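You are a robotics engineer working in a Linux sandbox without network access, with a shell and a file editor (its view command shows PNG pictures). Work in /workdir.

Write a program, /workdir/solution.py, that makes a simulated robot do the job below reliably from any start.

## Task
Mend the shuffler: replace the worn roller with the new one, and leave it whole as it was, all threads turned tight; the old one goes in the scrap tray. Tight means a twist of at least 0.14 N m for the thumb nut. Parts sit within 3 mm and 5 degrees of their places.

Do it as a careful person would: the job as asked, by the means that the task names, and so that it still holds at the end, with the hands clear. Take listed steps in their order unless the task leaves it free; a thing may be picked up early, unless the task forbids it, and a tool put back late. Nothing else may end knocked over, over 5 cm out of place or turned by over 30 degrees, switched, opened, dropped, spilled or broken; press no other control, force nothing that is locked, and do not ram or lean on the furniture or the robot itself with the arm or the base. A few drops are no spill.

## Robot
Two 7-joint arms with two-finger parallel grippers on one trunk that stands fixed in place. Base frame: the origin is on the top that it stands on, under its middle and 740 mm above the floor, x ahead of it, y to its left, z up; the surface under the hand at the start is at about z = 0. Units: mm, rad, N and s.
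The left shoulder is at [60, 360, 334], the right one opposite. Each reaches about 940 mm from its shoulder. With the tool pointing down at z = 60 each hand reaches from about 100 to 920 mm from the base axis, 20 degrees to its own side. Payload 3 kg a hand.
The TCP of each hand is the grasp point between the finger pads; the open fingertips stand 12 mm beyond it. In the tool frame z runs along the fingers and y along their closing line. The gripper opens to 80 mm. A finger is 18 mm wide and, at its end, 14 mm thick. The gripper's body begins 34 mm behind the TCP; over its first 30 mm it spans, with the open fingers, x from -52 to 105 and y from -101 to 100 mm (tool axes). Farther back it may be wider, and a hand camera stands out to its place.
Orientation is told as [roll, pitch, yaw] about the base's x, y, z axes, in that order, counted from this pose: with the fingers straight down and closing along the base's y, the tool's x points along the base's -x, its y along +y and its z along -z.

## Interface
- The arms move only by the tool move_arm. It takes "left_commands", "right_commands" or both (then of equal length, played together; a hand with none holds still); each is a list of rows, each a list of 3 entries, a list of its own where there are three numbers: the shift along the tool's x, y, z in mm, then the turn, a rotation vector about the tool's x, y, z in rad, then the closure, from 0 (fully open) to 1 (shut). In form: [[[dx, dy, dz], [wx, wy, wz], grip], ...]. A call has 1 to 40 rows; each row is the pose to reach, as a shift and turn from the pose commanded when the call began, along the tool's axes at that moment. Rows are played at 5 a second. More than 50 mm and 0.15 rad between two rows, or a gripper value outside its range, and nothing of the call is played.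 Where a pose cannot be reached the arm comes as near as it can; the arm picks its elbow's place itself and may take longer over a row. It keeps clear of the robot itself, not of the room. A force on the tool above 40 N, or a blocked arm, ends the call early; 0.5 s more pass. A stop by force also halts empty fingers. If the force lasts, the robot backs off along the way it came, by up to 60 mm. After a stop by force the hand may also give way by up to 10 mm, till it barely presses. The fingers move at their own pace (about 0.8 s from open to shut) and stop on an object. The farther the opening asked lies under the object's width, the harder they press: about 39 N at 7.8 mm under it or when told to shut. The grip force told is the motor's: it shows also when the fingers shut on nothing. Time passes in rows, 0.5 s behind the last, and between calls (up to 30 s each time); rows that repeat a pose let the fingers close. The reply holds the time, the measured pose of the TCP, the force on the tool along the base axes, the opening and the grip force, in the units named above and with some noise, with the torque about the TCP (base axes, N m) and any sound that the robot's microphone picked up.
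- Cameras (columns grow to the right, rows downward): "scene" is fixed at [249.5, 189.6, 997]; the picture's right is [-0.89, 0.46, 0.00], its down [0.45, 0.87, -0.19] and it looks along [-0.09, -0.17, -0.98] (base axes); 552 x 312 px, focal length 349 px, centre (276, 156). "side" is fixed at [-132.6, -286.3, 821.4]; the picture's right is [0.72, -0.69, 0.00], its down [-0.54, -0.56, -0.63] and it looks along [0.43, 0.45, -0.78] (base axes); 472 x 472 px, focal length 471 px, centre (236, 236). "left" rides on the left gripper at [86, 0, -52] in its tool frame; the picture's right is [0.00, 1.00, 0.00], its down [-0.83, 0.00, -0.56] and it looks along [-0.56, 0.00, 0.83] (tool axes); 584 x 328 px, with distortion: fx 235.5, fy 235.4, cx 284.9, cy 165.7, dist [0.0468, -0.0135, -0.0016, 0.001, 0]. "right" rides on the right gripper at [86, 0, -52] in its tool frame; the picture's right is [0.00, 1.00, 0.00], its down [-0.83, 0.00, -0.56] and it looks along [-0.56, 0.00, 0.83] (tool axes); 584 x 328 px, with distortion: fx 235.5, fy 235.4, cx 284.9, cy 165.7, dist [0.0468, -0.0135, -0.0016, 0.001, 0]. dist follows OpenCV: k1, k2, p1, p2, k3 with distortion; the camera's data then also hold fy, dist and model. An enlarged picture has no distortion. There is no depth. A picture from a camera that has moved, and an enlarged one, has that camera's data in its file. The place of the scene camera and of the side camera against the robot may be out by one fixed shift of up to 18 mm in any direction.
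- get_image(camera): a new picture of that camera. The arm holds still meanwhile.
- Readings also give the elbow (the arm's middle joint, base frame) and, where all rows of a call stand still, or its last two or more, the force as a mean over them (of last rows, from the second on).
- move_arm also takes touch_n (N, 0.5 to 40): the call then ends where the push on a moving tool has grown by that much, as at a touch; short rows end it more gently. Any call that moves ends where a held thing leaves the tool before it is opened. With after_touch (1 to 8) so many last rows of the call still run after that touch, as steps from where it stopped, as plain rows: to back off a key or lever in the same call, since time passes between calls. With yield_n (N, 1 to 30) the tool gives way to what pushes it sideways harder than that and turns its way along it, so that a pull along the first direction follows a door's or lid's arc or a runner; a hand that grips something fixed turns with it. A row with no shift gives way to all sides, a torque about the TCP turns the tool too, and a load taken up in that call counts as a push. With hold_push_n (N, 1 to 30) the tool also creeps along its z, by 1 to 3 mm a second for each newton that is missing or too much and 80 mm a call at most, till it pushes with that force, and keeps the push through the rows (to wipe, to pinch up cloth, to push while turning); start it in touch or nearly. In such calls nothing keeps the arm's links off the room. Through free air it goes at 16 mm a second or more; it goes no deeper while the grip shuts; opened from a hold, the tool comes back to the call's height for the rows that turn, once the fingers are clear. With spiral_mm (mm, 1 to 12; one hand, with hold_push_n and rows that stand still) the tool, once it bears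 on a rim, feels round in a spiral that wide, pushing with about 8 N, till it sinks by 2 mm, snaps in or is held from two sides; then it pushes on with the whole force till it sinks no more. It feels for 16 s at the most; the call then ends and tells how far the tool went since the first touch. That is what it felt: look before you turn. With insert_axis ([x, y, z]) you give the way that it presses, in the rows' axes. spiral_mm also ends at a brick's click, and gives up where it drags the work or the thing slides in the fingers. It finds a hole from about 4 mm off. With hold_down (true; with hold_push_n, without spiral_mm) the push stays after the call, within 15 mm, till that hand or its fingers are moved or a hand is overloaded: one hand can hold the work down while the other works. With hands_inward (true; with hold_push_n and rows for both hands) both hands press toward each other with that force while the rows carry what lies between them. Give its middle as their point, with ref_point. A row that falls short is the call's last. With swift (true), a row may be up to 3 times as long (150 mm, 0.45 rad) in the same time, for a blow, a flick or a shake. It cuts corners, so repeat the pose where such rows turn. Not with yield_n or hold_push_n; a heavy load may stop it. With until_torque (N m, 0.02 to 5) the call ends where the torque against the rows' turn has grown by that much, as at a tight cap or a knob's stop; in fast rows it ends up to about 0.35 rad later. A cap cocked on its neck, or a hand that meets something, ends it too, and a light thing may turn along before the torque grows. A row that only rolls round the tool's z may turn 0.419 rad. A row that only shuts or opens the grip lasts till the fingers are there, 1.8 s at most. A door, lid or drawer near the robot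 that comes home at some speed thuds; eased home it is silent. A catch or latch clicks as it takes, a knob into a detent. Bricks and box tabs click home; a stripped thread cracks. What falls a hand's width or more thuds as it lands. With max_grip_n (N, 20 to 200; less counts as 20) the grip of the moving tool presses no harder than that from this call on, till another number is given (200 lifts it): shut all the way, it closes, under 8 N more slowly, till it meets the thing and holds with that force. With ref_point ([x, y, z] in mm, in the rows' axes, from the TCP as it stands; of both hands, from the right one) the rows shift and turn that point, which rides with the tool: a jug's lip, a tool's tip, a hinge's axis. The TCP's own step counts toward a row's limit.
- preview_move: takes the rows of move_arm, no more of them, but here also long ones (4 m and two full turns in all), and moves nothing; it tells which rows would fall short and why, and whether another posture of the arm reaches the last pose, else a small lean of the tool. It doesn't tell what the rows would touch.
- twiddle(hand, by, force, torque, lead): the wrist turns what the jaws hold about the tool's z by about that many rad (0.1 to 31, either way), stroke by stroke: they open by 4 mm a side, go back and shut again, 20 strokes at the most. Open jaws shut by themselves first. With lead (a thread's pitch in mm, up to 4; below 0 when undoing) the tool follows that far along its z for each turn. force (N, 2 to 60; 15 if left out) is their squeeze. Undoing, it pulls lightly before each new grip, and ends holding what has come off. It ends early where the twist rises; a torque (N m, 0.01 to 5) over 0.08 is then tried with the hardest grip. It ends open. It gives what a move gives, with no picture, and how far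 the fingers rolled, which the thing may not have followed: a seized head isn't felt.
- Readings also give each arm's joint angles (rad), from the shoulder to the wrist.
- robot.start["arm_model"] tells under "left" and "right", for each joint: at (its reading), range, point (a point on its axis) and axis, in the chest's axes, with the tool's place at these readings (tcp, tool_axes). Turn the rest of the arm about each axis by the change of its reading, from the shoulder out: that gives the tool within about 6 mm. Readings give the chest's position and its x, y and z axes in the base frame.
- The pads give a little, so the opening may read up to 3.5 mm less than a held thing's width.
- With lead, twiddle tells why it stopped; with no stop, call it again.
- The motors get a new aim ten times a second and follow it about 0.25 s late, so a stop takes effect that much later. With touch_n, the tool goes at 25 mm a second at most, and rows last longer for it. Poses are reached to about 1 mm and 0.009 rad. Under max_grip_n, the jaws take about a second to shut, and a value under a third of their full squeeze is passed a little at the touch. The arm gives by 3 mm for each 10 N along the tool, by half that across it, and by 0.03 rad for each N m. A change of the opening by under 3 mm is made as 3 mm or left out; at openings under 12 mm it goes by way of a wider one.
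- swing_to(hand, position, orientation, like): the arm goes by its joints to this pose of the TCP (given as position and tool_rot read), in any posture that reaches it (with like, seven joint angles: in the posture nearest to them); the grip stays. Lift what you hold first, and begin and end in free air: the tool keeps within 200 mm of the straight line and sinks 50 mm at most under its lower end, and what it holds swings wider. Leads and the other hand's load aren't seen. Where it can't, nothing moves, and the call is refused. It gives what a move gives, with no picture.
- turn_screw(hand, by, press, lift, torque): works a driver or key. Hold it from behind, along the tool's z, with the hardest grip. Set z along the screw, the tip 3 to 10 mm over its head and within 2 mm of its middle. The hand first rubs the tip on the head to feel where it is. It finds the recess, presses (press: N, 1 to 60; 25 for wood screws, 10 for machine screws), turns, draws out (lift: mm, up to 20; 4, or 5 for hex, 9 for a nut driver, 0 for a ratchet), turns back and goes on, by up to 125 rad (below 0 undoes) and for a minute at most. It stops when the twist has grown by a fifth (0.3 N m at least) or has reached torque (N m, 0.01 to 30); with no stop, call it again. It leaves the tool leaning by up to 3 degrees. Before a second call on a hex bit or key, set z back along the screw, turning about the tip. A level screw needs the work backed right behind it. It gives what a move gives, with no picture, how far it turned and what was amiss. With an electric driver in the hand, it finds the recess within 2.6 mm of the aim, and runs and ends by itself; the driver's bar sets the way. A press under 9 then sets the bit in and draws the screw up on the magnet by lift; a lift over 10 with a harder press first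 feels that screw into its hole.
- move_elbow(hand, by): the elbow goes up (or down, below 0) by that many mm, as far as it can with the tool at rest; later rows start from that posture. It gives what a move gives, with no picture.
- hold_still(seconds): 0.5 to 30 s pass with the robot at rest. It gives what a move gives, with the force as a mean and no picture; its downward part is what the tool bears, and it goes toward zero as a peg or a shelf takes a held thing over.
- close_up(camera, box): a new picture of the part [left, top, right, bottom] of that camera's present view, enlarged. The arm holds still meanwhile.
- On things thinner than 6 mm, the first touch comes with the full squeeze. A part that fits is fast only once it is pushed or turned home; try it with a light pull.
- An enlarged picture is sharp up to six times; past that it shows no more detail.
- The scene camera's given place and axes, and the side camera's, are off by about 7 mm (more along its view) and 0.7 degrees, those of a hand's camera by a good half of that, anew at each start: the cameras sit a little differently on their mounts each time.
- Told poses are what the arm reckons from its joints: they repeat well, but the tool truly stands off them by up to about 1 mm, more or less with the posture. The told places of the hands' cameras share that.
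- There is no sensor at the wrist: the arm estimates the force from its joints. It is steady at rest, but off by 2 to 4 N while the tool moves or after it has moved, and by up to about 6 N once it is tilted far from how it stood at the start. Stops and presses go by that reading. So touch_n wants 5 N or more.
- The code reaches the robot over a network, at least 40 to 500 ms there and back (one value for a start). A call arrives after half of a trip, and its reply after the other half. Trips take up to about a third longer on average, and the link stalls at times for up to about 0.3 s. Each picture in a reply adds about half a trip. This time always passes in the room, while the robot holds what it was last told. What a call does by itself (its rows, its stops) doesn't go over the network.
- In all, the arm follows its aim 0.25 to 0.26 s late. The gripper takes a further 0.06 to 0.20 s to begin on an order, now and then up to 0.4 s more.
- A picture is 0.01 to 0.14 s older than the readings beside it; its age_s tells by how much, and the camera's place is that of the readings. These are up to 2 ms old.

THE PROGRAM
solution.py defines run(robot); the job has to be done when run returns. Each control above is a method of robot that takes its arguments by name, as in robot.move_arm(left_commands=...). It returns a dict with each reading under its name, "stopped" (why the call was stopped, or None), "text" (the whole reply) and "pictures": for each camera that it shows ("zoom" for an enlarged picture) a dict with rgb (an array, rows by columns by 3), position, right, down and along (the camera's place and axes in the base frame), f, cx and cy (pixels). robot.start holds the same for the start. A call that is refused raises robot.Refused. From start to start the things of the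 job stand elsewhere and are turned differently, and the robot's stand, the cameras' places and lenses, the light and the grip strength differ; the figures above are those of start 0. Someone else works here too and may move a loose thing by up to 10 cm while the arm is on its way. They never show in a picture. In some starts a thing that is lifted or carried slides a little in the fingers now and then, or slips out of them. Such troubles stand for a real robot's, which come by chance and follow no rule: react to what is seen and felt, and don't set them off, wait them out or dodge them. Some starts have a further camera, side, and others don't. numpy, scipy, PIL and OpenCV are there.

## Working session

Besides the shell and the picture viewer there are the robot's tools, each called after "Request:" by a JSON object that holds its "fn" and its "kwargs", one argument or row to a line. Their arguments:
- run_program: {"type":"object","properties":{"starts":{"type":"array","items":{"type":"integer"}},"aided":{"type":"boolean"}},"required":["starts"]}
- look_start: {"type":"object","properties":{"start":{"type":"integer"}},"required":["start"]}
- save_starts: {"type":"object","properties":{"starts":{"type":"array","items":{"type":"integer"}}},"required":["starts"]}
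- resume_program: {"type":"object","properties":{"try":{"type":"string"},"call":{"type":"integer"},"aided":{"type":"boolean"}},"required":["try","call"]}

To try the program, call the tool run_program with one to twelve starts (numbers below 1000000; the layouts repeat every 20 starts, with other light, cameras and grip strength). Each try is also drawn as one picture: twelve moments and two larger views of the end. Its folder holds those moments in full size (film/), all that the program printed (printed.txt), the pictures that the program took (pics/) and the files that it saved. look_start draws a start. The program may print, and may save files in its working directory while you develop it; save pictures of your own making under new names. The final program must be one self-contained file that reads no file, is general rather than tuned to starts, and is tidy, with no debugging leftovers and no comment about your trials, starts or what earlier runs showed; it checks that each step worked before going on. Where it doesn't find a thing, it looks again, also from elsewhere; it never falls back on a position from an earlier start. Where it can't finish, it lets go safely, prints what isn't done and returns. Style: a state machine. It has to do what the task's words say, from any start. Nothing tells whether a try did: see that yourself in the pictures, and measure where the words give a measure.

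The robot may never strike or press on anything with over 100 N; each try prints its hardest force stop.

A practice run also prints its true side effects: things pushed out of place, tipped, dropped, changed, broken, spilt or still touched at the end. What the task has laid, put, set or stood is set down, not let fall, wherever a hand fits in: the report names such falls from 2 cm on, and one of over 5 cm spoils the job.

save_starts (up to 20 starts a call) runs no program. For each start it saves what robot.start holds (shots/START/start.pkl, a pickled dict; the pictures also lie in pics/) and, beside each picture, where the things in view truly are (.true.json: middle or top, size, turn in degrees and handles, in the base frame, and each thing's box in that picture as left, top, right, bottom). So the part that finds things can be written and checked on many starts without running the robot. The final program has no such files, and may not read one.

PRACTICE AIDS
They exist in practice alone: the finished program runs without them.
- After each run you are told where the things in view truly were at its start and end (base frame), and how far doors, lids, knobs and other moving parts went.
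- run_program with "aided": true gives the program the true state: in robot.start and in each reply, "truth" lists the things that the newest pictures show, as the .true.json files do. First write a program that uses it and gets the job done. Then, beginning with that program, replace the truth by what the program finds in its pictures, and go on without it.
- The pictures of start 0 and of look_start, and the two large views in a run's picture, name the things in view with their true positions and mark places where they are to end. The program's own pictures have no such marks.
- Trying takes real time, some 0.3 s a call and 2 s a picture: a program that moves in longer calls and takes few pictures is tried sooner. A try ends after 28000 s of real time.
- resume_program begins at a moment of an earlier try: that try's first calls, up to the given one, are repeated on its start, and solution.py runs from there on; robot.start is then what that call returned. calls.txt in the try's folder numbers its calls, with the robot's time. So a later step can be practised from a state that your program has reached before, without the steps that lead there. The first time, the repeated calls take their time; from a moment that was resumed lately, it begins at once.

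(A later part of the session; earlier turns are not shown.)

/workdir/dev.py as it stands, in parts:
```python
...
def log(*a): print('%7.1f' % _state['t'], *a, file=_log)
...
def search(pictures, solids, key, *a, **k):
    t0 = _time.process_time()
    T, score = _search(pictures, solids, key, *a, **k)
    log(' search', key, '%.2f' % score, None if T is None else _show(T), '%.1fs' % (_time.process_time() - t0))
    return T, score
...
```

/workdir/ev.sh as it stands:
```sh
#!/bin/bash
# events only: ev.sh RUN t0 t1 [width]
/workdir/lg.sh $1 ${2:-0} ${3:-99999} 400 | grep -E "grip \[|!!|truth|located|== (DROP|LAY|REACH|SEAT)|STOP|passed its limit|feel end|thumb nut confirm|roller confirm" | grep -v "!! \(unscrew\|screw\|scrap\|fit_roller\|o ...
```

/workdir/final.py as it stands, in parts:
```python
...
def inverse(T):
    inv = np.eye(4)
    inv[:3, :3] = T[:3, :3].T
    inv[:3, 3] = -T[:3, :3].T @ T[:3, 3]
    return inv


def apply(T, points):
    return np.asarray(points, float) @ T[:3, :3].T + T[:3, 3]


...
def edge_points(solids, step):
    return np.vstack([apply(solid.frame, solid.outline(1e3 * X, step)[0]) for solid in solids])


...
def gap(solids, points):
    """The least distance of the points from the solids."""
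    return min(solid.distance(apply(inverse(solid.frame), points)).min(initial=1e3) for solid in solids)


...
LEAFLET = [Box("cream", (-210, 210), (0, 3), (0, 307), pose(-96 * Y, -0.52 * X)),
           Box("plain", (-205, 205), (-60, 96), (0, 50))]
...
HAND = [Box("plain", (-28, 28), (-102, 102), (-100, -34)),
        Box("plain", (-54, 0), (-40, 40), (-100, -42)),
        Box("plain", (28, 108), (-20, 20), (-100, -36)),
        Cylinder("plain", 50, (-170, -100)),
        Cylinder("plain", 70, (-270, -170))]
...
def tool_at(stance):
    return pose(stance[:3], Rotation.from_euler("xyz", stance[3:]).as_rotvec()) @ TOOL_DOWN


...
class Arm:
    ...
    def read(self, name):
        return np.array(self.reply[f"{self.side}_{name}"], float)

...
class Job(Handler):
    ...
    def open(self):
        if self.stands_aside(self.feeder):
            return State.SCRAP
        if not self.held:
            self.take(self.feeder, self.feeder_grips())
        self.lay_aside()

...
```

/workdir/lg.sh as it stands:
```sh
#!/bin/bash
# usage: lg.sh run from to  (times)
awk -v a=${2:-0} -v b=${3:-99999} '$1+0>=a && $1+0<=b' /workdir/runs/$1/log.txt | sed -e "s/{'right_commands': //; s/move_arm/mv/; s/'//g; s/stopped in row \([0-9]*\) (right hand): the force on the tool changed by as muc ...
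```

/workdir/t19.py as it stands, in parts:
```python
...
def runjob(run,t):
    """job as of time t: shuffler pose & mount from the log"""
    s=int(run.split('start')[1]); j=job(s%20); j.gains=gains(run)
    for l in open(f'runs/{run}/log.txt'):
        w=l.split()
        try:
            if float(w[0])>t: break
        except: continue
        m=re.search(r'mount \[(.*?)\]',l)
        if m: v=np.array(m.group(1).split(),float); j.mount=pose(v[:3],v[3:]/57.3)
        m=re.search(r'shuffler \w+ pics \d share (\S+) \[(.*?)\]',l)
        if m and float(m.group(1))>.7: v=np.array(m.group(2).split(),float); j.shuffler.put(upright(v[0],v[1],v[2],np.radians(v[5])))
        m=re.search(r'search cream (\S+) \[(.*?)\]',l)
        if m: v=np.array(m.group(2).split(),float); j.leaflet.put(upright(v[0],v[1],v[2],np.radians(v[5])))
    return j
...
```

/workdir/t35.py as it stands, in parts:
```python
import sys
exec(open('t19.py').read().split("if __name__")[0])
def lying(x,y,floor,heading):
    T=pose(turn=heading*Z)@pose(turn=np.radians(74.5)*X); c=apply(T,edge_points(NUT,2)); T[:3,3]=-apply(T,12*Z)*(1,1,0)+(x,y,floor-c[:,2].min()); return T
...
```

Request:
{"fn": "run_program", "kwargs": {
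  "starts": [400002,400003,400006,400009,400011,400014,400017,400019],
  "aided": true
}}

```text
start 400002: the program ran to its end; ended at 1521 s after 817 calls; force stops 0; side effects: none; picture: runs/027_start400002/film.png
truly, at the start (base frame, mm): card shuffler middle [389.0, 54.0, 46.0], turned -114.0 degrees; card feeder middle [408.0, 96.0, 90.0], turned -114.0 degrees; feed roller middle [418.0, 119.0, 69.0], turned -114.0 degrees; new roller middle [391.0, 243.0, 19.0], turned -103.0 degrees; thumb nut middle [355.0, 121.0, 91.0], turned -114.0 degrees; thumb nut middle [461.0, 73.0, 91.0], turned -114.0 degrees; worn roller middle [398.0, 73.0, 69.0], turned -114.0 degrees; scrap tray top [305.0, -200.0, 4.0], turned -90.0 degrees; roller rest middle [391.0, 244.0, 11.0], turned -103.0 degrees; leaflet middle [660.0, -31.0, 133.0], turned -90.0 degrees; scrap tray middle [305.0, -200.0, 13.0], turned -90.0 degrees
truly, at the end (base frame, mm): card shuffler middle [387.0, 53.0, 46.0], turned -113.0 degrees; card feeder middle [459.0, -181.0, 15.0], turned -111.0 degrees; feed roller middle [416.0, 119.0, 69.0], turned -113.0 degrees; new roller middle [391.0, 243.0, 19.0], turned -103.0 degrees; thumb nut middle [258.0, 99.0, 12.0], turned -3.0 degrees; thumb nut middle [219.0, 21.0, 12.0], turned -113.0 degrees; worn roller middle [359.0, -31.0, 27.0], turned 79.0 degrees; scrap tray top [305.0, -200.0, 4.0], turned -90.0 degrees; scrap tray middle [305.0, -200.0, 13.0], turned -90.0 degrees; leaflet middle [660.0, -31.0, 133.0], turned -90.0 degrees
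While taking off the thumb nuts: the thumb nut slipped out of the fingers.
While taking off the thumb nuts: there is no clear way there.
While taking off the thumb nuts: there is no clear way there.
While taking off the thumb nuts: the thumb nut does not lie as it did.
While taking off the thumb nuts: a thumb nut does not stand upright yet.
While putting the worn roller in the scrap tray: the worn roller slipped out of the fingers.
While seeing how things stand: the worn roller is not to be seen.
While putting the worn roller in the scrap tray: there is no clear way there.
While putting the worn roller in the scrap tray: there is no clear way there.
While putting the worn roller in the scrap tray: there is no clear way there.
While putting the worn roller in the scrap tray: there is no clear way there.
While putting the worn roller in the scrap tray: there is no clear way there.
While putting the worn roller in the scrap tray: there is no clear way there.
While putting the worn roller in the scrap tray: there is no clear way there.
While putting the worn roller in the scrap tray: there is no clear way there.
While putting the worn roller in the scrap tray: there is no clear way there.
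While putting the worn roller in the scrap tray: there is no clear way there.
While putting the worn roller in the scrap tray: there is no clear way there.
While putting the worn roller in the scrap tray: there is no clear way there.
While putting the worn roller in the scrap tray: there is no clear way there.
While putting the worn roller in the scrap tray: there is no clear way there.
While putting the worn roller in the scrap tray: there is no clear way there.
Not done: putting the worn roller in the scrap tray; fitting the new roller; putting the card feeder back; screwing the thumb nuts tight; checking the work.

start 400003: the program ran to its end; ended at 1396 s after 1099 calls; force stops 0; side effects: none; picture: runs/027_start400003/film.png
truly, at the start (base frame, mm): card shuffler middle [228.0, 97.0, 46.0], turned -141.0 degrees; card feeder middle [264.0, 126.0, 90.0], turned -141.0 degrees; feed roller middle [283.0, 142.0, 69.0], turned -141.0 degrees; new roller middle [216.0, 288.0, 19.0], turned -70.0 degrees; thumb nut middle [228.0, 172.0, 91.0], turned -141.0 degrees; thumb nut middle [301.0, 82.0, 91.0], turned -141.0 degrees; worn roller middle [244.0, 111.0, 69.0], turned -141.0 degrees; scrap tray top [255.0, -200.0, 4.0], turned -90.0 degrees; leaflet middle [598.0, 137.0, 133.0], turned -92.0 degrees
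truly, at the end (base frame, mm): card shuffler middle [225.0, 93.0, 46.0], turned -142.0 degrees; card feeder middle [419.0, -181.0, 15.0], turned -154.0 degrees; feed roller middle [281.0, 137.0, 69.0], turned -142.0 degrees; new roller middle [206.0, 208.0, 11.0], turned -74.0 degrees; thumb nut middle [358.0, -1.0, 12.0], turned -86.0 degrees; thumb nut middle [299.0, -39.0, 12.0], turned 97.0 degrees; worn roller middle [253.0, -186.0, 15.0], turned 155.0 degrees; scrap tray top [255.0, -200.0, 4.0], turned -90.0 degrees; scrap tray middle [255.0, -200.0, 13.0], turned -90.0 degrees
While putting the worn roller in the scrap tray: the worn roller slipped out of the fingers.
While putting the worn roller in the scrap tray: the worn roller sticks.
While putting the worn roller in the scrap tray: the worn roller does not lie as it did.
While fitting the new roller: the new roller slipped out of the fingers.
While fitting the new roller: there is no clear way there.
While fitting the new roller: there is no clear way there.
While fitting the new roller: there is no clear way there.
While fitting the new roller: there is no clear way there.
While fitting the new roller: there is no clear way there.
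While fitting the new roller: there is no clear way there.
While fitting the new roller: there is no clear way there.
While fitting the new roller: there is no clear way there.
While fitting the new roller: there is no clear way there.
While fitting the new roller: there is no clear way there.
While fitting the new roller: there is no clear way there.
While fitting the new roller: there is no clear way there.
While fitting the new roller: there is no clear way there.
While fitting the new roller: there is no clear way there.
While fitting the new roller: there is no clear way there.
Not done: fitting the new roller; putting the card feeder back; screwing the thumb nuts tight; checking the work.

start 400006: the program ran to its end; ended at 701 s after 319 calls; force stops 0; side effects: none; picture: runs/027_start400006/film.png
truly, at the start (base frame, mm): card shuffler middle [236.0, 104.0, 46.0], turned -94.0 degrees; card feeder middle [239.0, 150.0, 90.0], turned -94.0 degrees; feed roller middle [241.0, 175.0, 69.0], turned -94.0 degrees; new roller middle [253.0, 306.0, 19.0], turned -73.0 degrees; thumb nut middle [181.0, 155.0, 91.0], turned -94.0 degrees; thumb nut middle [297.0, 146.0, 91.0], turned -94.0 degrees; worn roller middle [237.0, 125.0, 69.0], turned -94.0 degrees; scrap tray top [205.0, -200.0, 4.0], turned -90.0 degrees; leaflet middle [479.0, 87.0, 133.0], turned -94.0 degrees; roller rest middle [253.0, 306.0, 11.0], turned -73.0 degrees
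truly, at the end (base frame, mm): card shuffler middle [233.0, 102.0, 46.0], turned -92.0 degrees; card feeder middle [235.0, 148.0, 90.0], turned -92.0 degrees; feed roller middle [236.0, 174.0, 69.0], turned -92.0 degrees; new roller middle [253.0, 306.0, 19.0], turned -73.0 degrees; thumb nut middle [282.0, 66.0, 26.0], turned -33.0 degrees; thumb nut middle [293.0, 147.0, 91.0], turned -92.0 degrees; worn roller middle [234.0, 124.0, 69.0], turned -92.0 degrees; scrap tray top [205.0, -200.0, 4.0], turned -90.0 degrees; leaflet middle [479.0, 87.0, 133.0], turned -94.0 degrees; scrap tray middle [205.0, -200.0, 13.0], turned -90.0 degrees
While taking off the thumb nuts: the thumb nut slipped out of the fingers.
While taking off the thumb nuts: there is no clear way there.
While taking off the thumb nuts: there is no clear way there.
While taking off the thumb nuts: there is no clear way there.
While taking off the thumb nuts: there is no clear way there.
While taking off the thumb nuts: there is no clear way there.
While taking off the thumb nuts: there is no clear way there.
While taking off the thumb nuts: there is no clear way there.
While taking off the thumb nuts: there is no clear way there.
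While taking off the thumb nuts: there is no clear way there.
While taking off the thumb nuts: there is no clear way there.
While taking off the thumb nuts: there is no clear way there.
While taking off the thumb nuts: there is no clear way there.
While taking off the thumb nuts: there is no clear way there.
While taking off the thumb nuts: there is no clear way there.
While taking off the thumb nuts: there is no clear way there.
Not done: taking off the thumb nuts; taking off the card feeder; putting the worn roller in the scrap tray; fitting the new roller; putting the card feeder back; screwing the thumb nuts tight; checking the work.

start 400009: the program ran to its end; ended at 1551 s after 853 calls; force stops 0; side effects: none; picture: runs/027_start400009/film.png
truly, at the start (base frame, mm): card shuffler middle [388.0, 4.0, 46.0], turned -121.0 degrees; card feeder middle [412.0, 44.0, 90.0], turned -121.0 degrees; feed roller middle [425.0, 65.0, 69.0], turned -121.0 degrees; new roller middle [312.0, 256.0, 19.0], turned -83.0 degrees; thumb nut middle [363.0, 75.0, 91.0], turned -121.0 degrees; thumb nut middle [462.0, 14.0, 91.0], turned -121.0 degrees; worn roller middle [399.0, 23.0, 69.0], turned -121.0 degrees; scrap tray top [305.0, -250.0, 4.0], turned -90.0 degrees; leaflet middle [638.0, 34.0, 133.0], turned -96.0 degrees; roller rest middle [312.0, 257.0, 11.0], turned -83.0 degrees; scrap tray middle [305.0, -250.0, 13.0], turned -90.0 degrees
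truly, at the end (base frame, mm): card shuffler middle [386.0, 4.0, 46.0], turned -120.0 degrees; card feeder middle [440.0, -401.0, 15.0], turned -119.0 degrees; feed roller middle [423.0, 66.0, 69.0], turned -121.0 degrees; new roller middle [389.0, 54.0, 66.0], turned -107.0 degrees; thumb nut middle [260.0, 60.0, 12.0], turned 177.0 degrees; thumb nut middle [300.0, 140.0, 12.0], turned 87.0 degrees; worn roller middle [304.0, -233.0, 15.0], turned -63.0 degrees; scrap tray top [305.0, -250.0, 4.0], turned -90.0 degrees; scrap tray middle [305.0, -250.0, 13.0], turned -90.0 degrees; leaflet middle [638.0, 34.0, 133.0], turned -96.0 degrees
While taking off the thumb nuts: the thumb nut slipped out of the fingers.
While taking off the thumb nuts: a thumb nut does not stand upright yet.
While taking off the thumb nuts: the thumb nut slipped out of the fingers.
While taking off the thumb nuts: the thumb nut does not lie as it did.
While taking off the thumb nuts: a thumb nut does not stand upright yet.
While fitting the new roller: the new roller slipped out of the fingers.
While fitting the new roller: there is no clear way there.
While fitting the new roller: there is no clear way there.
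While fitting the new roller: there is no clear way there.
While fitting the new roller: there is no clear way there.
While fitting the new roller: there is no clear way there.
While fitting the new roller: there is no clear way there.
While fitting the new roller: there is no clear way there.
While fitting the new roller: there is no clear way there.
While fitting the new roller: there is no clear way there.
While fitting the new roller: there is no clear way there.
While fitting the new roller: there is no clear way there.
While fitting the new roller: there is no clear way there.
While fitting the new roller: there is no clear way there.
While fitting the new roller: there is no clear way there.
While fitting the new roller: there is no clear way there.
Not done: fitting the new roller; putting the card feeder back; screwing the thumb nuts tight; checking the work.

start 400011: the program ran to its end; ended at 1824 s after 828 calls; force stops 0; side effects: none; picture: runs/027_start400011/film.png
truly, at the start (base frame, mm): card shuffler middle [277.0, 42.0, 46.0], turned -26.0 degrees; card feeder middle [236.0, 62.0, 90.0], turned -26.0 degrees; feed roller middle [213.0, 73.0, 69.0], turned -26.0 degrees; new roller middle [273.0, 275.0, 19.0], turned -62.0 degrees; thumb nut middle [210.0, 11.0, 91.0], turned -26.0 degrees; thumb nut middle [260.0, 115.0, 91.0], turned -26.0 degrees; worn roller middle [258.0, 52.0, 69.0], turned -26.0 degrees; scrap tray top [305.0, -200.0, 4.0], turned -90.0 degrees; leaflet middle [607.0, 22.0, 133.0], turned -92.0 degrees; scrap tray middle [305.0, -200.0, 13.0], turned -90.0 degrees; roller rest middle [273.0, 276.0, 11.0], turned -62.0 degrees
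truly, at the end (base frame, mm): card shuffler middle [275.0, 33.0, 46.0], turned -22.0 degrees; card feeder middle [233.0, 51.0, 90.0], turned -23.0 degrees; feed roller middle [209.0, 60.0, 69.0], turned -22.0 degrees; new roller middle [255.0, 41.0, 69.0], turned -22.0 degrees; thumb nut middle [210.0, -3.0, 91.0], turned -145.0 degrees; thumb nut middle [254.0, 104.0, 91.0], turned 87.0 degrees; worn roller middle [304.0, -182.0, 15.0], turned -54.0 degrees; scrap tray top [305.0, -200.0, 4.0], turned -90.0 degrees; scrap tray middle [305.0, -200.0, 13.0], turned -90.0 degrees; leaflet middle [608.0, 22.0, 133.0], turned -92.0 degrees
While taking off the thumb nuts: the thumb nut slipped out of the fingers.
While fitting the new roller: the new roller slipped out of the fingers.
While fitting the new roller: the new roller has to be taken another way.
While screwing the thumb nuts tight: the thumb nut slipped out of the fingers.
While screwing the thumb nuts tight: the thumb nut is not where it was.
While screwing the thumb nuts tight: the thumb nut does not lie as it did.
While screwing the thumb nuts tight: a thumb nut had to be set upright.
The shuffler is mended.

start 400014: the program ran to its end; ended at 2142 s after 1228 calls; force stops 0; side effects: none; picture: runs/027_start400014/film.png
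truly, at the start (base frame, mm): card shuffler middle [349.0, 133.0, 46.0], turned -109.0 degrees; card feeder middle [365.0, 176.0, 90.0], turned -109.0 degrees; feed roller middle [373.0, 200.0, 69.0], turned -109.0 degrees; new roller middle [375.0, 320.0, 19.0], turned -110.0 degrees; thumb nut middle [310.0, 196.0, 91.0], turned -109.0 degrees; thumb nut middle [420.0, 158.0, 91.0], turned -109.0 degrees; worn roller middle [356.0, 153.0, 69.0], turned -109.0 degrees; scrap tray top [305.0, -150.0, 4.0], turned -90.0 degrees; leaflet middle [602.0, 237.0, 133.0], turned -101.0 degrees; roller rest middle [375.0, 321.0, 11.0], turned -110.0 degrees; scrap tray middle [305.0, -150.0, 13.0], turned -90.0 degrees
truly, at the end (base frame, mm): card shuffler middle [349.0, 133.0, 46.0], turned -109.0 degrees; card feeder middle [364.0, 176.0, 90.0], turned -109.0 degrees; feed roller middle [372.0, 200.0, 69.0], turned -109.0 degrees; new roller middle [355.0, 154.0, 69.0], turned -109.0 degrees; thumb nut middle [332.0, 98.0, 27.0], turned 24.0 degrees; thumb nut middle [462.0, -103.0, 12.0], turned -146.0 degrees; worn roller middle [305.0, -150.0, 15.0], turned -116.0 degrees; scrap tray top [305.0, -150.0, 4.0], turned -90.0 degrees; scrap tray middle [305.0, -150.0, 13.0], turned -90.0 degrees
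While taking off the thumb nuts: the thumb nut slipped out of the fingers.
While taking off the thumb nuts: the thumb nut slipped out of the fingers.
While taking off the thumb nuts: a thumb nut does not stand upright yet.
While taking off the thumb nuts: the thumb nut slipped out of the fingers.
While taking off the thumb nuts: a thumb nut does not stand upright yet.
While taking off the thumb nuts: the thumb nut slipped out of the fingers.
While taking off the thumb nuts: a thumb nut does not stand upright yet.
While taking off the thumb nuts: the thumb nut slipped out of the fingers.
While taking off the thumb nuts: a thumb nut does not stand upright yet.
While screwing the thumb nuts tight: the thumb nut slipped out of the fingers.
While screwing the thumb nuts tight: there is no clear way there.
While screwing the thumb nuts tight: there is no clear way there.
While screwing the thumb nuts tight: there is no clear way there.
While screwing the thumb nuts tight: there is no clear way there.
While screwing the thumb nuts tight: there is no clear way there.
While screwing the thumb nuts tight: there is no clear way there.
While screwing the thumb nuts tight: there is no clear way there.
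While screwing the thumb nuts tight: there is no clear way there.
While screwing the thumb nuts tight: there is no clear way there.
While screwing the thumb nuts tight: there is no clear way there.
While screwing the thumb nuts tight: there is no clear way there.
While screwing the thumb nuts tight: there is no clear way there.
While screwing the thumb nuts tight: there is no clear way there.
While screwing the thumb nuts tight: there is no clear way there.
While screwing the thumb nuts tight: there is no clear way there.
Not done: screwing the thumb nuts tight; checking the work.

start 400017: the program ran to its end; ended at 2227 s after 1146 calls; force stops 0; side effects: none; picture: runs/027_start400017/film.png
truly, at the start (base frame, mm): card shuffler middle [286.0, 81.0, 46.0], turned -82.0 degrees; card feeder middle [279.0, 127.0, 90.0], turned -82.0 degrees; feed roller middle [276.0, 152.0, 69.0], turned -82.0 degrees; new roller middle [232.0, 259.0, 19.0], turned -125.0 degrees; thumb nut middle [222.0, 120.0, 91.0], turned -82.0 degrees; thumb nut middle [337.0, 136.0, 91.0], turned -82.0 degrees; worn roller middle [283.0, 103.0, 69.0], turned -82.0 degrees; scrap tray top [205.0, -200.0, 4.0], turned -90.0 degrees; leaflet middle [545.0, -39.0, 133.0], turned -93.0 degrees; roller rest middle [233.0, 259.0, 11.0], turned -125.0 degrees
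truly, at the end (base frame, mm): card shuffler middle [285.0, 78.0, 46.0], turned -79.0 degrees; card feeder middle [277.0, 122.0, 90.0], turned -79.0 degrees; feed roller middle [272.0, 148.0, 69.0], turned -79.0 degrees; new roller middle [281.0, 100.0, 69.0], turned -80.0 degrees; thumb nut middle [219.0, 113.0, 91.0], turned 118.0 degrees; thumb nut middle [333.0, 135.0, 91.0], turned 54.0 degrees; worn roller middle [200.0, -187.0, 15.0], turned -40.0 degrees; scrap tray top [205.0, -200.0, 4.0], turned -90.0 degrees; leaflet middle [545.0, -10.0, 133.0], turned -95.0 degrees; scrap tray middle [205.0, -200.0, 13.0], turned -90.0 degrees
While taking off the thumb nuts: the thumb nut slipped out of the fingers.
While putting the card feeder back: the card feeder slipped out of the fingers.
While screwing the thumb nuts tight: the thumb nut slipped out of the fingers.
While screwing the thumb nuts tight: a thumb nut does not stand upright yet.
While screwing the thumb nuts tight: the thumb nut slipped out of the fingers.
While screwing the thumb nuts tight: the thumb nut does not lie as it did.
While screwing the thumb nuts tight: the fingers met something at the thumb nut.
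While screwing the thumb nuts tight: the fingers met something at the thumb nut.
While screwing the thumb nuts tight: a thumb nut does not stand upright yet.
While screwing the thumb nuts tight: a thumb nut had to be set upright.
While screwing the thumb nuts tight: the thumb nut slipped out of the fingers.
While screwing the thumb nuts tight: the thumb nut slipped out of the fingers.
The shuffler is mended.

start 400019: the program ran to its end; ended at 1677 s after 705 calls; force stops 0; side effects: none; picture: runs/027_start400019/film.png
truly, at the start (base frame, mm): card shuffler middle [348.0, 36.0, 46.0], turned -118.0 degrees; card feeder middle [370.0, 76.0, 90.0], turned -118.0 degrees; feed roller middle [382.0, 99.0, 69.0], turned -118.0 degrees; new roller middle [324.0, 254.0, 19.0], turned -67.0 degrees; thumb nut middle [319.0, 104.0, 91.0], turned -118.0 degrees; thumb nut middle [421.0, 50.0, 91.0], turned -118.0 degrees; worn roller middle [358.0, 55.0, 69.0], turned -118.0 degrees; scrap tray top [255.0, -200.0, 4.0], turned -90.0 degrees; leaflet middle [576.0, 68.0, 133.0], turned -90.0 degrees; scrap tray middle [255.0, -200.0, 13.0], turned -90.0 degrees
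truly, at the end (base frame, mm): card shuffler middle [346.0, 35.0, 46.0], turned -117.0 degrees; card feeder middle [368.0, 76.0, 90.0], turned -117.0 degrees; feed roller middle [379.0, 98.0, 69.0], turned -117.0 degrees; new roller middle [356.0, 55.0, 69.0], turned -117.0 degrees; thumb nut middle [316.0, 103.0, 91.0], turned 138.0 degrees; thumb nut middle [419.0, 50.0, 91.0], turned 4.0 degrees; worn roller middle [252.0, -185.0, 15.0], turned 131.0 degrees; scrap tray top [255.0, -200.0, 4.0], turned -90.0 degrees; leaflet middle [581.0, 70.0, 133.0], turned -88.0 degrees; scrap tray middle [255.0, -200.0, 13.0], turned -90.0 degrees
While taking off the thumb nuts: the thumb nut slipped out of the fingers.
While taking off the thumb nuts: the thumb nut slipped out of the fingers.
While taking off the thumb nuts: a thumb nut does not stand upright yet.
While screwing the thumb nuts tight: the thumb nut slipped out of the fingers.
While screwing the thumb nuts tight: a thumb nut does not stand upright yet.
While screwing the thumb nuts tight: a thumb nut had to be set upright.
The shuffler is mended.
```

```bash
cd /workdir && python3 t40.py | grep ^027; for r in 400017 400019; do ./lg.sh 027_start$r 0 99999 400 | grep -o "^ *[0-9.]* .*leaflet \[[^;]*" | sed 's/truth.*leaflet/leaflet/'; done
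```

```text
027_start400003 inj SCRAP worn roller from [35, 16, 152] to [24, 1, 72] tilt 8
027_start400003 inj FIT_R new roller from [-21, -79, 134] to [-9, -102, 11] tilt 0
027_start400009 inj UNSCR thumb nut from [24, 72, 198] to [221, 196, 10] tilt 91
027_start400009 inj FIT_R new roller from [24, 1, 155] to [2, -23, 65] tilt 179
027_start400011 inj FIT_R new roller from [17, 18, 133] to [-24, 112, 11] tilt 0
027_start400014 NAT UNSCR thumb nut from [207, 194, 180] to [146, 189, 11] tilt 179
027_start400014 NAT UNSCR thumb nut from [212, 111, 157] to [157, 143, 10] tilt 89
027_start400014 NAT UNSCR thumb nut from [254, 135, 58] to [275, 217, 11] tilt 179
027_start400014 inj SCREW thumb nut from [38, -27, 134] to [84, -4, 26] tilt 91
027_start400017 inj UNSCR thumb nut from [21, -71, 144] to [10, -63, 90] tilt 3
027_start400017 NAT CLOSE card feeder from [312, 42, 97] to [417, 49, 15] tilt 0
027_start400017 NAT SCREW thumb nut from [105, -113, 44] to [61, -127, 11] tilt 178
027_start400017 NAT SCREW thumb nut from [494, 92, 88] to [556, 96, 9] tilt 91
027_start400019 NAT UNSCR thumb nut from [177, 174, 40] to [173, 159, 10] tilt 89
027_start400019 inj SCREW thumb nut from [0, -58, 174] to [19, -120, 10] tilt 91
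 12.4 leaflet [545, -39, 133] -93/0
 1092.0 leaflet [545, -11, 133] -95/0
 1434.2 leaflet [545, -10, 133] -95/0
 13.4 leaflet [576, 68, 133] -90/0
 633.9 leaflet [581, 70, 133] -88/0
```

```bash
cd /workdir && ./lg.sh 027_start400017 985 1093 200 | grep -v "feel from" | tail -45
```

```text
 1021.2 #493 mv 15} -> [119.3, 54.5, 105.7] [0.004, 0.003, 2.818] F [0.7, -0.4, 1.2] w 40.0 0.1 q56 [-0.1, 0.4] 
 1026.5 #497 mv 17} -> [166.6, 59.6, 114.5] [0.003, -0.258, 1.246] F [-0.6, -0.6, 1.0] w 40.0 0.0 q56 [-0.2, 0.0] 
 1027.5 located thumb nut [ 161. 41.4 22.6 -178.7 0. -32. ] None centre [161.1 41.6 10.7] tilt 178 
 1027.5 overlays up to 304
 1027.5 == SCREW
 1033.8 #501 mv 10} -> [272.3, 152.6, 204.7] [0.003, 0.002, 1.64] F [-0.3, 0.2, 0.3] w 40.0 0.0 q56 [0.1, 0.8] 
 1034.8 fit305 shuffler confirm pics 1 share 0.88 [275.9 123.3 -0.5 -0.1 -0. -79.6] d [ 0.61 0.32 -0.53 -0.09 -0.01 0.11] 0.1s
 1039.8 #505 mv 20} -> [257.5, 104.9, 206.7] [0.002, 0.0, -2.286] F [0.6, 0.8, 1.8] w 40.0 0.0 q56 [-0.0, 0.7] 
 1040.9 fit306 shuffler confirm pics 1 share 0.81 [276.1 123.7 -0.4 -0.1 0.2 -79.7] d [-0.31 0.27 -0.4 -0.12 0.21 -0.18] 0.1s
 1040.9 fit307 shuffler confirm pics 1 share 0.81 [276.1 123.7 -0.4 -0.1 0.2 -79.7] d [-0.31 0.27 -0.38 -0.12 0.2 -0.18] 0.2s
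 1040.9 fit308 shuffler confirm pics 1 share 0.81 [276.1 123.7 -0.4 -0.1 0.2 -79.7] d [-0.31 0.27 -0.38 -0.12 0.2 -0.17] 0.2s
 1040.9 fit309 shuffler confirm pics 2 share 0.86 [275.9 123.5 -0.6 -0.1 0.2 -79.7] d [ 0.11 -0.25 -0.65 -0.14 0.15 0.1 ] 0.2s
 1040.9 == REACH_ROUND thumb nut
 1045.7 #509 mv 14} -> [132.9, 8.8, 95.4] [0.002, 0.0, -2.286] F [-0.8, 0.8, 0.8] w 40.0 0.0 q56 [-0.0, 0.3] 
 1046.8 fit310 thumb nut confirm pics 1 share 0.89 [ 160.8 41.5 21.8 -178.9 0.3 -32. ] d [-0.24 -0.02 0.75 -0.26 -0.26 0. ] 0.0s
 1050.6 #513 mv 15} -> [128.2, 70.4, 94.6] [0.004, -0.003, 2.422] F [-0.1, 1.4, 0.4] w 40.0 0.0 q56 [0.1, 0.4] 
 1051.7 fit311 thumb nut confirm pics 1 share 0.92 [ 161.1 42. 22.1 -178.9 -0.2 -32. ] d [-0.26 -0.54 0.55 -0.27 0.22 0. ] 0.0s
 1052.8 #516 mv 2} -> [128.2, 70.3, 94.6] [0.004, -0.003, 2.422] F [-0.1, 1.4, 0.4] w 37.1 0.0 q56 [0.1, 0.4] 
 1052.8 preview row 17, 18, 19, 20, 21 (row 17: the arm would meet the robots body; short by 19.0 mm and 0.0 rad; another posture of the arm reaches the las
 1052.8 preview row 14, 15, 16, 17, 18 (row 14: the arm would meet the robots body; short by 17.0 mm and 0.0 rad; another posture of the arm reaches the las
   (4 previews)
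 1058.2 #522 mv 18} -> [155.6, 32.9, 50.3] [-0.002, -0.3, 1.019] F [-0.1, 0.3, 1.1] w 37.1 0.0 q56 [0.3, -0.3] 
 1059.3 fit312 thumb nut confirm pics 1 share 0.88 [ 160.5 41.7 22.7 -178.7 -0.2 -32. ] d [-0.58 -0.01 -0.06 -0.02 0.15 -0. ] 0.0s
 1060.8 #525 mv 4, touch_n: 7.0} -> [158.0, 36.2, 35.6] [-0.002, -0.3, 1.011] F [-1.5, -0.9, 0.8] w 37.1 0.0 q56 [0.3, -0.3] 
 1060.8 feel end err [ 0.22 -0.01 0.08 -0. 0. -0. ]
 1062.4 #526 mv 5, touch_n: 7.0} -> [160.6, 41.4, 16.3] [-0.002, -0.3, 1.011] F [0.3, -0.2, 0.2] w 37.1 0.1 q56 [0.3, -0.4] 
 1062.4 feel end err [-0.31 0.17 -0.11 -0. 0. -0. ]
 1062.4 grip [ 0. 0.3 6.2 -180. 15.9 -90. ] 38 [-0. -0. 0.]
 1063.7 #527 mv 2} -> [160.7, 41.3, 16.3] [0.005, -0.305, 1.009] F [0.6, 0.5, 0.7] w 21.8 37.1 q56 [0.3, -0.4] 
 1065.7 #528 mv 6, touch_n: 9.0} -> [160.7, 41.3, 38.4] [0.005, -0.305, 1.009] F [-1.0, 1.5, -0.9] w 21.8 37.0 q56 [0.3, -0.3] 
 1065.7 == LAY
 1067.3 truth thumb nut [162, 42, 34] 88/180
 1067.3 hold314 thumb nut d [-0.6 0.3 0.5 0. 1.2 -0. ] centre [161.1 42.3 32.3] tilt 179 0.71 1
 1073.8 #532 mv 26} -> [462.4, -384.9, 150.6] [0.002, 0.862, 1.892] F [-0.4, 1.7, -0.3] w 21.8 36.6 q56 [-1.3, 0.9] 
 1078.0 #533 mv 18, touch_n: 8.0} -> [462.5, -385.0, 62.8] [0.004, 0.86, 1.899] F [-0.4, 0.9, 2.1] w 21.8 37.5 q56 [-1.3, 0.6] 
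 1078.0 feel end err [ 0.32 0.53 -0.96 0. 0. 0.01]
 1079.0 truth thumb nut [464, -389, 62] 165/113
 1079.0 hold316 thumb nut d [-1.7 0.4 0.3 -0. 0.2 -0. ] centre [ 462.8 -389.4 59.2] tilt 113 0.83 1
 1083.3 #536 mv 17, touch_n: 5.0} -> [462.7, -386.9, 17.2] [-0.005, 0.857, 1.89] F [-1.5, 1.7, 1.0] w 21.8 37.2 q56 [-1.3, 0.4] >> TOUCH 
 1083.3 feel end err [-0.13 -0.67 2.99 -0.01 0. -0. ]
 1084.5 #537 mv 2} -> [462.5, -385.8, 17.3] [-0.005, 0.855, 1.89] F [-1.3, 1.8, 1.0] w 34.8 0.0 q56 [-1.3, 0.4] 
 1085.5 #538 mv 2} -> [452.5, -353.9, 46.6] [-0.007, 0.857, 1.89] F [-0.8, 2.0, 0.3] w 34.8 0.0 q56 [-1.2, 0.6] 
 1085.5 == LOCATE thumb nut
 1090.9 #540 mv 24} -> [461.2, -386.8, 87.4] [-0.004, 0.0, 1.89] F [-0.7, 1.6, -0.4] w 34.8 0.0 q56 [-1.0, 0.5] 
 1092.0 truth thumb nut [465, -378, 10] -153/74; leaflet [545, -11, 133] -95/0
```

```bash
cd /workdir && ./ev.sh 027_start400019 480 640 | grep -v confirm | tail -30; ./ev.sh 027_start400014 280 900 | grep -v "confirm\|feel end\|twiddle" | head -50
```

```text
 527.8 #112 twiddle {hand: right, by: -31, lead: -1.0, force: 35} -> [418.4, 50.0, 113.3] [-0.004, -0.003, -1.502] F [-0.2, 0.6, -0.2] w 20.7 32.8 q56 [-0.8, 0.8] >> fing
 532.1 truth thumb nut [418, 50, 125] 49/0; worn roller [355, 54, 69] -117/11
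 532.1 == LAY
 544.7 truth thumb nut [439, -160, 59] -64/2
 547.5 !! lay Retry(the thumb nut slipped out of the fingers)
 551.2 truth thumb nut [429, -149, 11] -59/90
 581.4 located thumb nut [ 434.8 -159.3 9.6 -90. 0. 31.1] None centre [ 428.6 -149.1 9.6] tilt 89
 581.4 == REACH_ROUND thumb nut
 606.0 feel end err [0.66 0.07 0.25 0. 0. 0. ]
 608.9 feel end err [-0.24 0.72 -0.34 0. 0. 0. ]
 610.4 feel end err [ 0.25 -0.77 -0.11 -0.01 -0. -0. ]
 610.4 grip [ 0. -5.8 18.9 -0. -67.1 90. ] 38 [ 0. -0.26 0. ]
 613.9 == LAY
 615.6 truth thumb nut [428, -150, 32] -101/89
 620.6 truth thumb nut [449, -216, 58] -29/75
 626.8 feel end err [-0.37 0.13 8.49 0. 0.04 -0. ]
 633.9 truth thumb nut [444, -201, 11] 62/90; leaflet [581, 70, 133] -88/0
 281.9 !! INJECTED DROP at [220.5, 180.7, 69.9] row 14
 281.9 !! lay Retry(the thumb nut slipped out of the fingers)
 285.5 truth thumb nut [267, 215, 12] 84/180
 332.9 located thumb nut [266.4 215.4 23. 179.6 0. -8.8] None centre [266.4 215.3 11.1] tilt 179
 332.9 == REACH_ROUND thumb nut
 373.4 grip [ -0.9 0.2 0.3 180. 25.9 -15. ] 38 [ 0.01 -0. 0. ]
 377.1 == LAY
 378.8 truth thumb nut [268, 216, 35] 96/178
 390.0 !! lay Retry(the thumb nut slipped out of the fingers)
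 393.6 truth thumb nut [495, -23, 12] -95/180
 465.7 located thumb nut [495.3 -22.8 22.9 179.1 0. -38.8] None centre [495.2 -22.9 11. ] tilt 179
 465.7 == REACH_ROUND thumb nut
 496.5 grip [ -0. 1.7 6.8 -180. -49.6 90. ] 38 [ 0. -0. 0.]
 499.9 == LAY
 501.5 truth thumb nut [495, -24, 34] -94/180
 536.6 truth thumb nut [408, -64, 61] 49/107
 549.6 truth thumb nut [404, -62, 11] 64/90
 559.6 located thumb nut [393. -56.5 9.6 90.8 -0. 64.3] None centre [403.7 -61.7 9.4] tilt 90
 563.7 == REACH_ROUND thumb nut
 582.5 grip [ 0. 5.9 18.8 0. 69. 90. ] 38 [-0. -0. 0.]
 586.2 == LAY
 587.8 truth thumb nut [404, -62, 33] 64/90
 596.2 !! lay Retry(the thumb nut slipped out of the fingers)
 599.7 truth thumb nut [447, -18, 11] -48/90
 644.0 located thumb nut [438.7 -26.1 9.6 -89.8 -0. -47.9] None centre [447.5 -18.1 9.6] tilt 89
 644.0 == REACH_ROUND thumb nut
 671.0 grip [ 0.4 -11.9 18.5 -0. -78.5 101.2] 38 [-0.01 0.04 0. ]
 674.4 == LAY
 676.1 truth thumb nut [446, -17, 33] -50/90
 681.8 truth thumb nut [411, -65, 56] -132/73
 691.4 truth thumb nut [413, -66, 11] -115/90
 701.4 located thumb nut [ 402.7 -60.8 9.6 -90. 0. -114.8] None centre [413.5 -65.8 9.6] tilt 89
 705.5 == REACH_ROUND thumb nut
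 725.5 grip [ -0. -5.9 18.8 0. 68.2 -90. ] 38 [0. 0. 0.]
 729.1 == LAY
 730.7 truth thumb nut [413, -65, 33] -114/90
 743.1 truth thumb nut [398, -58, 60] 20/16
 755.1 truth thumb nut [402, -61, 12] 19/0
 755.1 == REACH_ROUND thumb nut
 782.2 grip [ 0. 0. 23.8 0. 0. -150. ] 38 [0. 0. 0.]
```

```bash
cd /workdir && ./lg.sh 027_start400019 612 634 200 | grep -v "feel from"; cat > t43.py <<'E'
exec(open("t35.py").read().split("\nif __name__")[0])
run=sys.argv[1]; s=int(run.split('start')[1]); j=job(s%20); pts=apply(j.leaflet.place,edge_points(LEAFLET,6)); pts=np.vstack([pts,apply(j.leaflet.place,j.leaflet.cloud)])
for l in open(f'runs/{run}/log.txt'):
    m=re.search(r'^\s*(\S+).*#\d+ (\w+).*-> \[(.*?)\] \[(.*?)\] F \[(.*?)\]',l)
    if m:
        st=np.array((m.group(3)+','+m.group(4)).split(','),float); loc=apply(inverse(tool_at(st)),pts); g=[gap([h],loc) for h in HAND]
        if min(g)<float(sys.argv[2]): print(m.group(1),m.group(2),st,np.round(g),m.group(5))
E
python3 t43.py 027_start400019 20; echo; python3 t43.py 027_start400017 25
```

```text
 613.9 #167 mv 6, touch_n: 9.0} -> [424.4, -144.4, 36.8] [-0.005, 0.398, 2.373] F [1.0, 0.1, -0.4] w 22.1 41.8 q56 [-1.2, 0.4] 
 613.9 == LAY
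 615.6 truth thumb nut [428, -150, 32] -101/89
 615.6 hold106 thumb nut d [-0.3 0.2 0.5 -0. 6. 0. ] centre [ 429.3 -149.2 31. ] tilt 95 0.57 0.58 0.49 0.59 0.18 0.57 0.20 0.29 0.42 0.58 0.59 0.60 0.24 0.18 45
 619.5 #171 mv 7} -> [445.1, -211.9, 64.9] [-0.004, 0.147, 2.663] F [0.3, -0.6, -0.1] w 22.1 41.9 q56 [-0.8, 0.2] 
 620.6 truth thumb nut [449, -216, 58] -29/75
 620.6 hold135 thumb nut d [-3.6 0.2 0.4 -0. 30.7 0. ] centre [ 448.9 -214.3 60.5] tilt 112 0.55 0.56 0.66 0.56 0.12 0.55 0.15 0.30 0.37 0.54 0.54 0.66 0.20 0.16 28
 625.7 #174 mv 18, touch_n: 5.0} -> [447.7, -213.5, 20.1] [-0.002, -0.318, 2.676] F [1.0, -0.4, -0.4] w 20.7 42.8 q56 [-0.2, 0.5] >> TOUCH 
 626.8 #175 mv 3, touch_n: 5.0} -> [447.9, -213.4, 20.1] [0.002, -0.347, 2.668] F [1.1, -0.8, 1.1] w 20.7 41.7 q56 [-0.2, 0.5] >> TOUCH 
 626.8 feel end err [-0.37 0.13 8.49 0. 0.04 -0. ]
 628.0 #176 mv 2} -> [447.9, -213.4, 20.1] [-0.002, -0.356, 2.67] F [0.8, 0.5, 0.4] w 34.7 0.0 q56 [-0.2, 0.5] 
 629.3 #177 mv 3} -> [460.9, -220.4, 62.0] [0.007, -0.356, 2.666] F [0.3, 1.0, 0.0] w 34.7 0.1 q56 [-0.1, 0.7] 
 629.3 == LOCATE thumb nut
 632.8 #179 mv 13} -> [407.9, -193.1, 107.5] [-0.003, 0.002, 2.665] F [0.8, -0.8, 1.2] w 34.7 0.1 q56 [-0.1, 0.3] 
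 633.9 truth thumb nut [444, -201, 11] 62/90; leaflet [581, 70, 133] -88/0
547.5 move_arm [ 440.2  -160.1    39.6     0.     -0.06    2.82] [19. 62. 22. 56. 69.] -0.9, -0.4, 0.0
610.4 move_arm [ 425.1  -144.     15.3    -0.01    0.4     2.37] [ 12.  61.  48.  90. 125.] -0.4, -0.3, 0.0
611.9 move_arm [ 425.   -144.2    15.3    -0.01    0.4     2.37] [ 12.  61.  48.  90. 125.] -0.4, -0.4, 0.2
613.9 move_arm [ 424.4  -144.4    36.8    -0.01    0.4     2.37] [ 20.  72.  58. 102. 136.] 1.0, 0.1, -0.4
625.7 move_arm [ 447.7  -213.5    20.1    -0.     -0.32    2.68] [-8. 53. 72. 57. 55.] 1.0, -0.4, -0.4
626.8 move_arm [ 447.9  -213.4    20.1     0.     -0.35    2.67] [-9. 52. 72. 56. 54.] 1.1, -0.8, 1.1
628.0 move_arm [ 447.9  -213.4    20.1    -0.     -0.36    2.67] [-8. 52. 72. 56. 54.] 0.8, 0.5, 0.4
629.3 move_arm [ 460.9  -220.4    62.      0.01   -0.36    2.67] [-0. 63. 81. 67. 64.] 0.3, 1.0, 0.0
703.2 move_arm [ 419.2  -180.1    22.7     0.     -0.46    2.8 ] [11. 56. 42. 40. 32.] 0.6, 2.0, 0.7
704.7 move_arm [ 419.2  -180.1    22.7     0.     -0.46    2.8 ] [11. 56. 42. 40. 32.] 0.6, 1.9, 0.5
705.7 move_arm [ 437.7  -186.2    62.7     0.     -0.46    2.8 ] [15. 61. 49. 47. 39.] 0.3, -0.2, 0.2
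707.1 move_elbow [ 437.6  -186.2    62.8     0.     -0.46    2.8 ] [15. 61. 49. 47. 39.] -0.1, 0.9, -0.6

581.1 move_arm [400.1  200.2   23.7    0.    -0.03  -2.54] [12. 64. 52. 71. 86.] 0.1, 0.2, 0.2
582.2 move_arm [399.9  200.2   23.7    0.    -0.03  -2.54] [12. 65. 52. 71. 86.] -0.8, 0.6, 0.4
583.4 move_arm [399.9  200.2   23.6    0.    -0.03  -2.54] [12. 65. 52. 71. 86.] -0.6, 0.9, 0.0
917.9 move_arm [ 382.9  -225.4    20.6    -0.      0.      0.29] [43. 25. 95. 66. 83.] -0.1, 1.7, 0.1
919.2 move_arm [ 382.9  -225.4    20.8    -0.      0.      0.29] [44. 25. 95. 66. 83.] -0.1, 1.6, 0.2
1073.8 move_arm [ 462.4  -384.9   150.6     0.      0.86    1.89] [ 22.  62. 121.  75.  85.] -0.4, 1.7, -0.3
1078.0 move_arm [ 462.5  -385.     62.8     0.      0.86    1.9 ] [23. 29. 93. 40. 42.] -0.4, 0.9, 2.1
1083.3 move_arm [ 462.7  -386.9    17.2    -0.01    0.86    1.89] [25. 24. 85. 24. 21.] -1.5, 1.7, 1.0
1084.5 move_arm [ 462.5  -385.8    17.3    -0.01    0.85    1.89] [24. 23. 85. 24. 22.] -1.3, 1.8, 1.0
1085.5 move_arm [ 452.5  -353.9    46.6    -0.01    0.86    1.89] [-3. 11. 71. 25. 45.] -0.8, 2.0, 0.3
1276.1 move_arm [ 465.3  -386.3    48.1    -0.     -0.38   -1.37] [62. 96. 21. 64. 48.] -0.9, 0.8, 1.5
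1278.7 move_arm [ 467.9  -392.8    33.4     0.01   -0.39   -1.38] [ 70. 101.  20.  64.  45.] 0.5, 0.6, 0.3
1280.0 move_arm [ 468.6  -398.6    15.     -0.     -0.38   -1.36] [ 79. 107.  20.  63.  43.] -0.6, 2.2, 0.5
1281.4 move_arm [ 468.7  -398.7    15.1    -0.     -0.38   -1.36] [ 79. 107.  21.  64.  44.] -0.4, 1.9, 0.7
1306.7 move_arm [ 403.1  -162.6    25.3    -0.01    0.44    2.47] [ 12.  60.  19.  90. 130.] -0.5, 2.4, 1.3
1307.8 move_arm [ 402.9  -162.3    25.2    -0.      0.45    2.47] [ 13.  60.  20.  90. 130.] -0.4, 2.3, 0.8
1387.4 move_arm [ 401.8  -160.9    46.9     0.      0.4     2.47] [ 22.  70.  28.  98. 136.] -0.4, 1.7, 2.0
1389.8 move_arm [ 406.5  -164.8    33.8     0.      0.4     2.47] [  9.  59.  17.  87. 125.] -1.6, 0.5, 0.6
1391.3 move_arm [ 409.7  -168.     22.7    -0.      0.41    2.47] [  6.  51.   7.  79. 117.] -2.2, 1.1, 0.9
1392.4 move_arm [ 409.9  -167.9    22.5    -0.      0.41    2.47] [  5.  51.   7.  79. 117.] -1.2, 2.0, 1.2
1428.3 move_arm [ 402.3  -161.9    33.9     0.      0.6     2.47] [ 21.  66.  40. 104. 148.] -0.2, 0.8, 1.0
1430.0 move_arm [ 410.   -167.7    20.8     0.      0.6     2.47] [ 11.  53.  26.  90. 135.] -0.7, 0.6, 1.9
1467.8 move_arm [ 409.1  -176.1    53.6     0.2    -0.     -0.67] [16. 26. 88. 73. 99.] -0.1, 2.0, 1.8
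1470.3 move_arm [ 409.   -173.6    39.      0.2    -0.     -0.67] [10. 22. 81. 67. 91.] 0.4, 0.8, 1.4
1472.0 move_arm [ 413.1  -170.3    19.9     0.2     0.     -0.67] [ 2.  9. 68. 54. 79.] -1.7, -0.1, 1.7
1473.2 move_arm [ 413.3  -170.1    20.      0.2     0.     -0.67] [ 2.  8. 68. 53. 79.] -1.1, 0.7, 0.6
1475.3 move_arm [ 413.1  -170.2    41.3     0.2     0.     -0.67] [ 8. 22. 79. 64. 89.] 0.3, 0.4, -0.4
1482.2 move_arm [ 473.1  -371.8    67.9     0.     -0.13   -0.78] [24. 91. 77. 81. 81.] 0.3, 0.3, -0.3
1489.8 move_arm [ 470.3  -369.2    66.     -0.01   -0.08   -0.78] [24. 91. 77. 80. 79.] 0.0, 1.2, 1.4
1620.1 move_arm [ 398.1  -159.8    22.8     0.     -0.      0.24] [19. 21. 86. 56. 75.] -0.8, 1.5, 1.0
1621.5 move_arm [ 398.   -159.9    22.8     0.     -0.      0.24] [19. 21. 86. 56. 75.] -0.9, 1.4, 1.0
1697.1 move_arm [ 362.1  -104.4    42.3     0.      0.01    1.57] [ 21.  79.  90.  99. 117.] -0.3, 0.7, 2.4
1698.5 move_arm [ 362.6  -103.2    22.3     0.     -0.01    1.58] [ 12.  70.  78.  90. 106.] -0.3, 0.4, 0.3
1699.8 move_arm [ 362.9  -104.2    22.1     0.     -0.01    1.58] [ 11.  69.  77.  89. 106.] 0.0, 0.5, 0.2
1701.8 move_arm [ 363.4  -103.7    44.4     0.     -0.01    1.58] [ 20.  79.  89.  99. 117.] 0.8, -1.0, 0.8
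1908.6 move_arm [428.7  231.9  104.9    0.01   0.     0.84] [ 18.  78. 103.  97. 112.] 0.9, 0.7, 1.8
1910.9 move_arm [428.7  231.9  104.9    0.01   0.     0.84] [ 18.  79. 103.  97. 112.] 0.8, 0.7, 1.8
1916.3 move_arm [399.   198.7   56.4    0.     0.    -3.06] [ 65.  99.  15.  90. 107.] -0.6, 1.2, 0.0
1918.8 move_arm [399.9  199.4   43.6    0.     0.    -3.06] [ 57.  92.  15.  83. 100.] 0.6, 2.2, 1.3
1920.3 move_arm [398.5  199.    21.9    0.     0.    -3.06] [49. 82. 13. 74. 91.] -0.8, 0.9, 1.4
1921.7 move_arm [398.6  199.    21.9    0.    -0.01  -3.06] [49. 82. 13. 73. 89.] -0.5, 0.9, 0.9
1923.6 move_arm [398.1  198.6   44.     0.    -0.01  -3.06] [ 58.  93.  14.  84. 101.] 0.6, 1.1, 1.2
```

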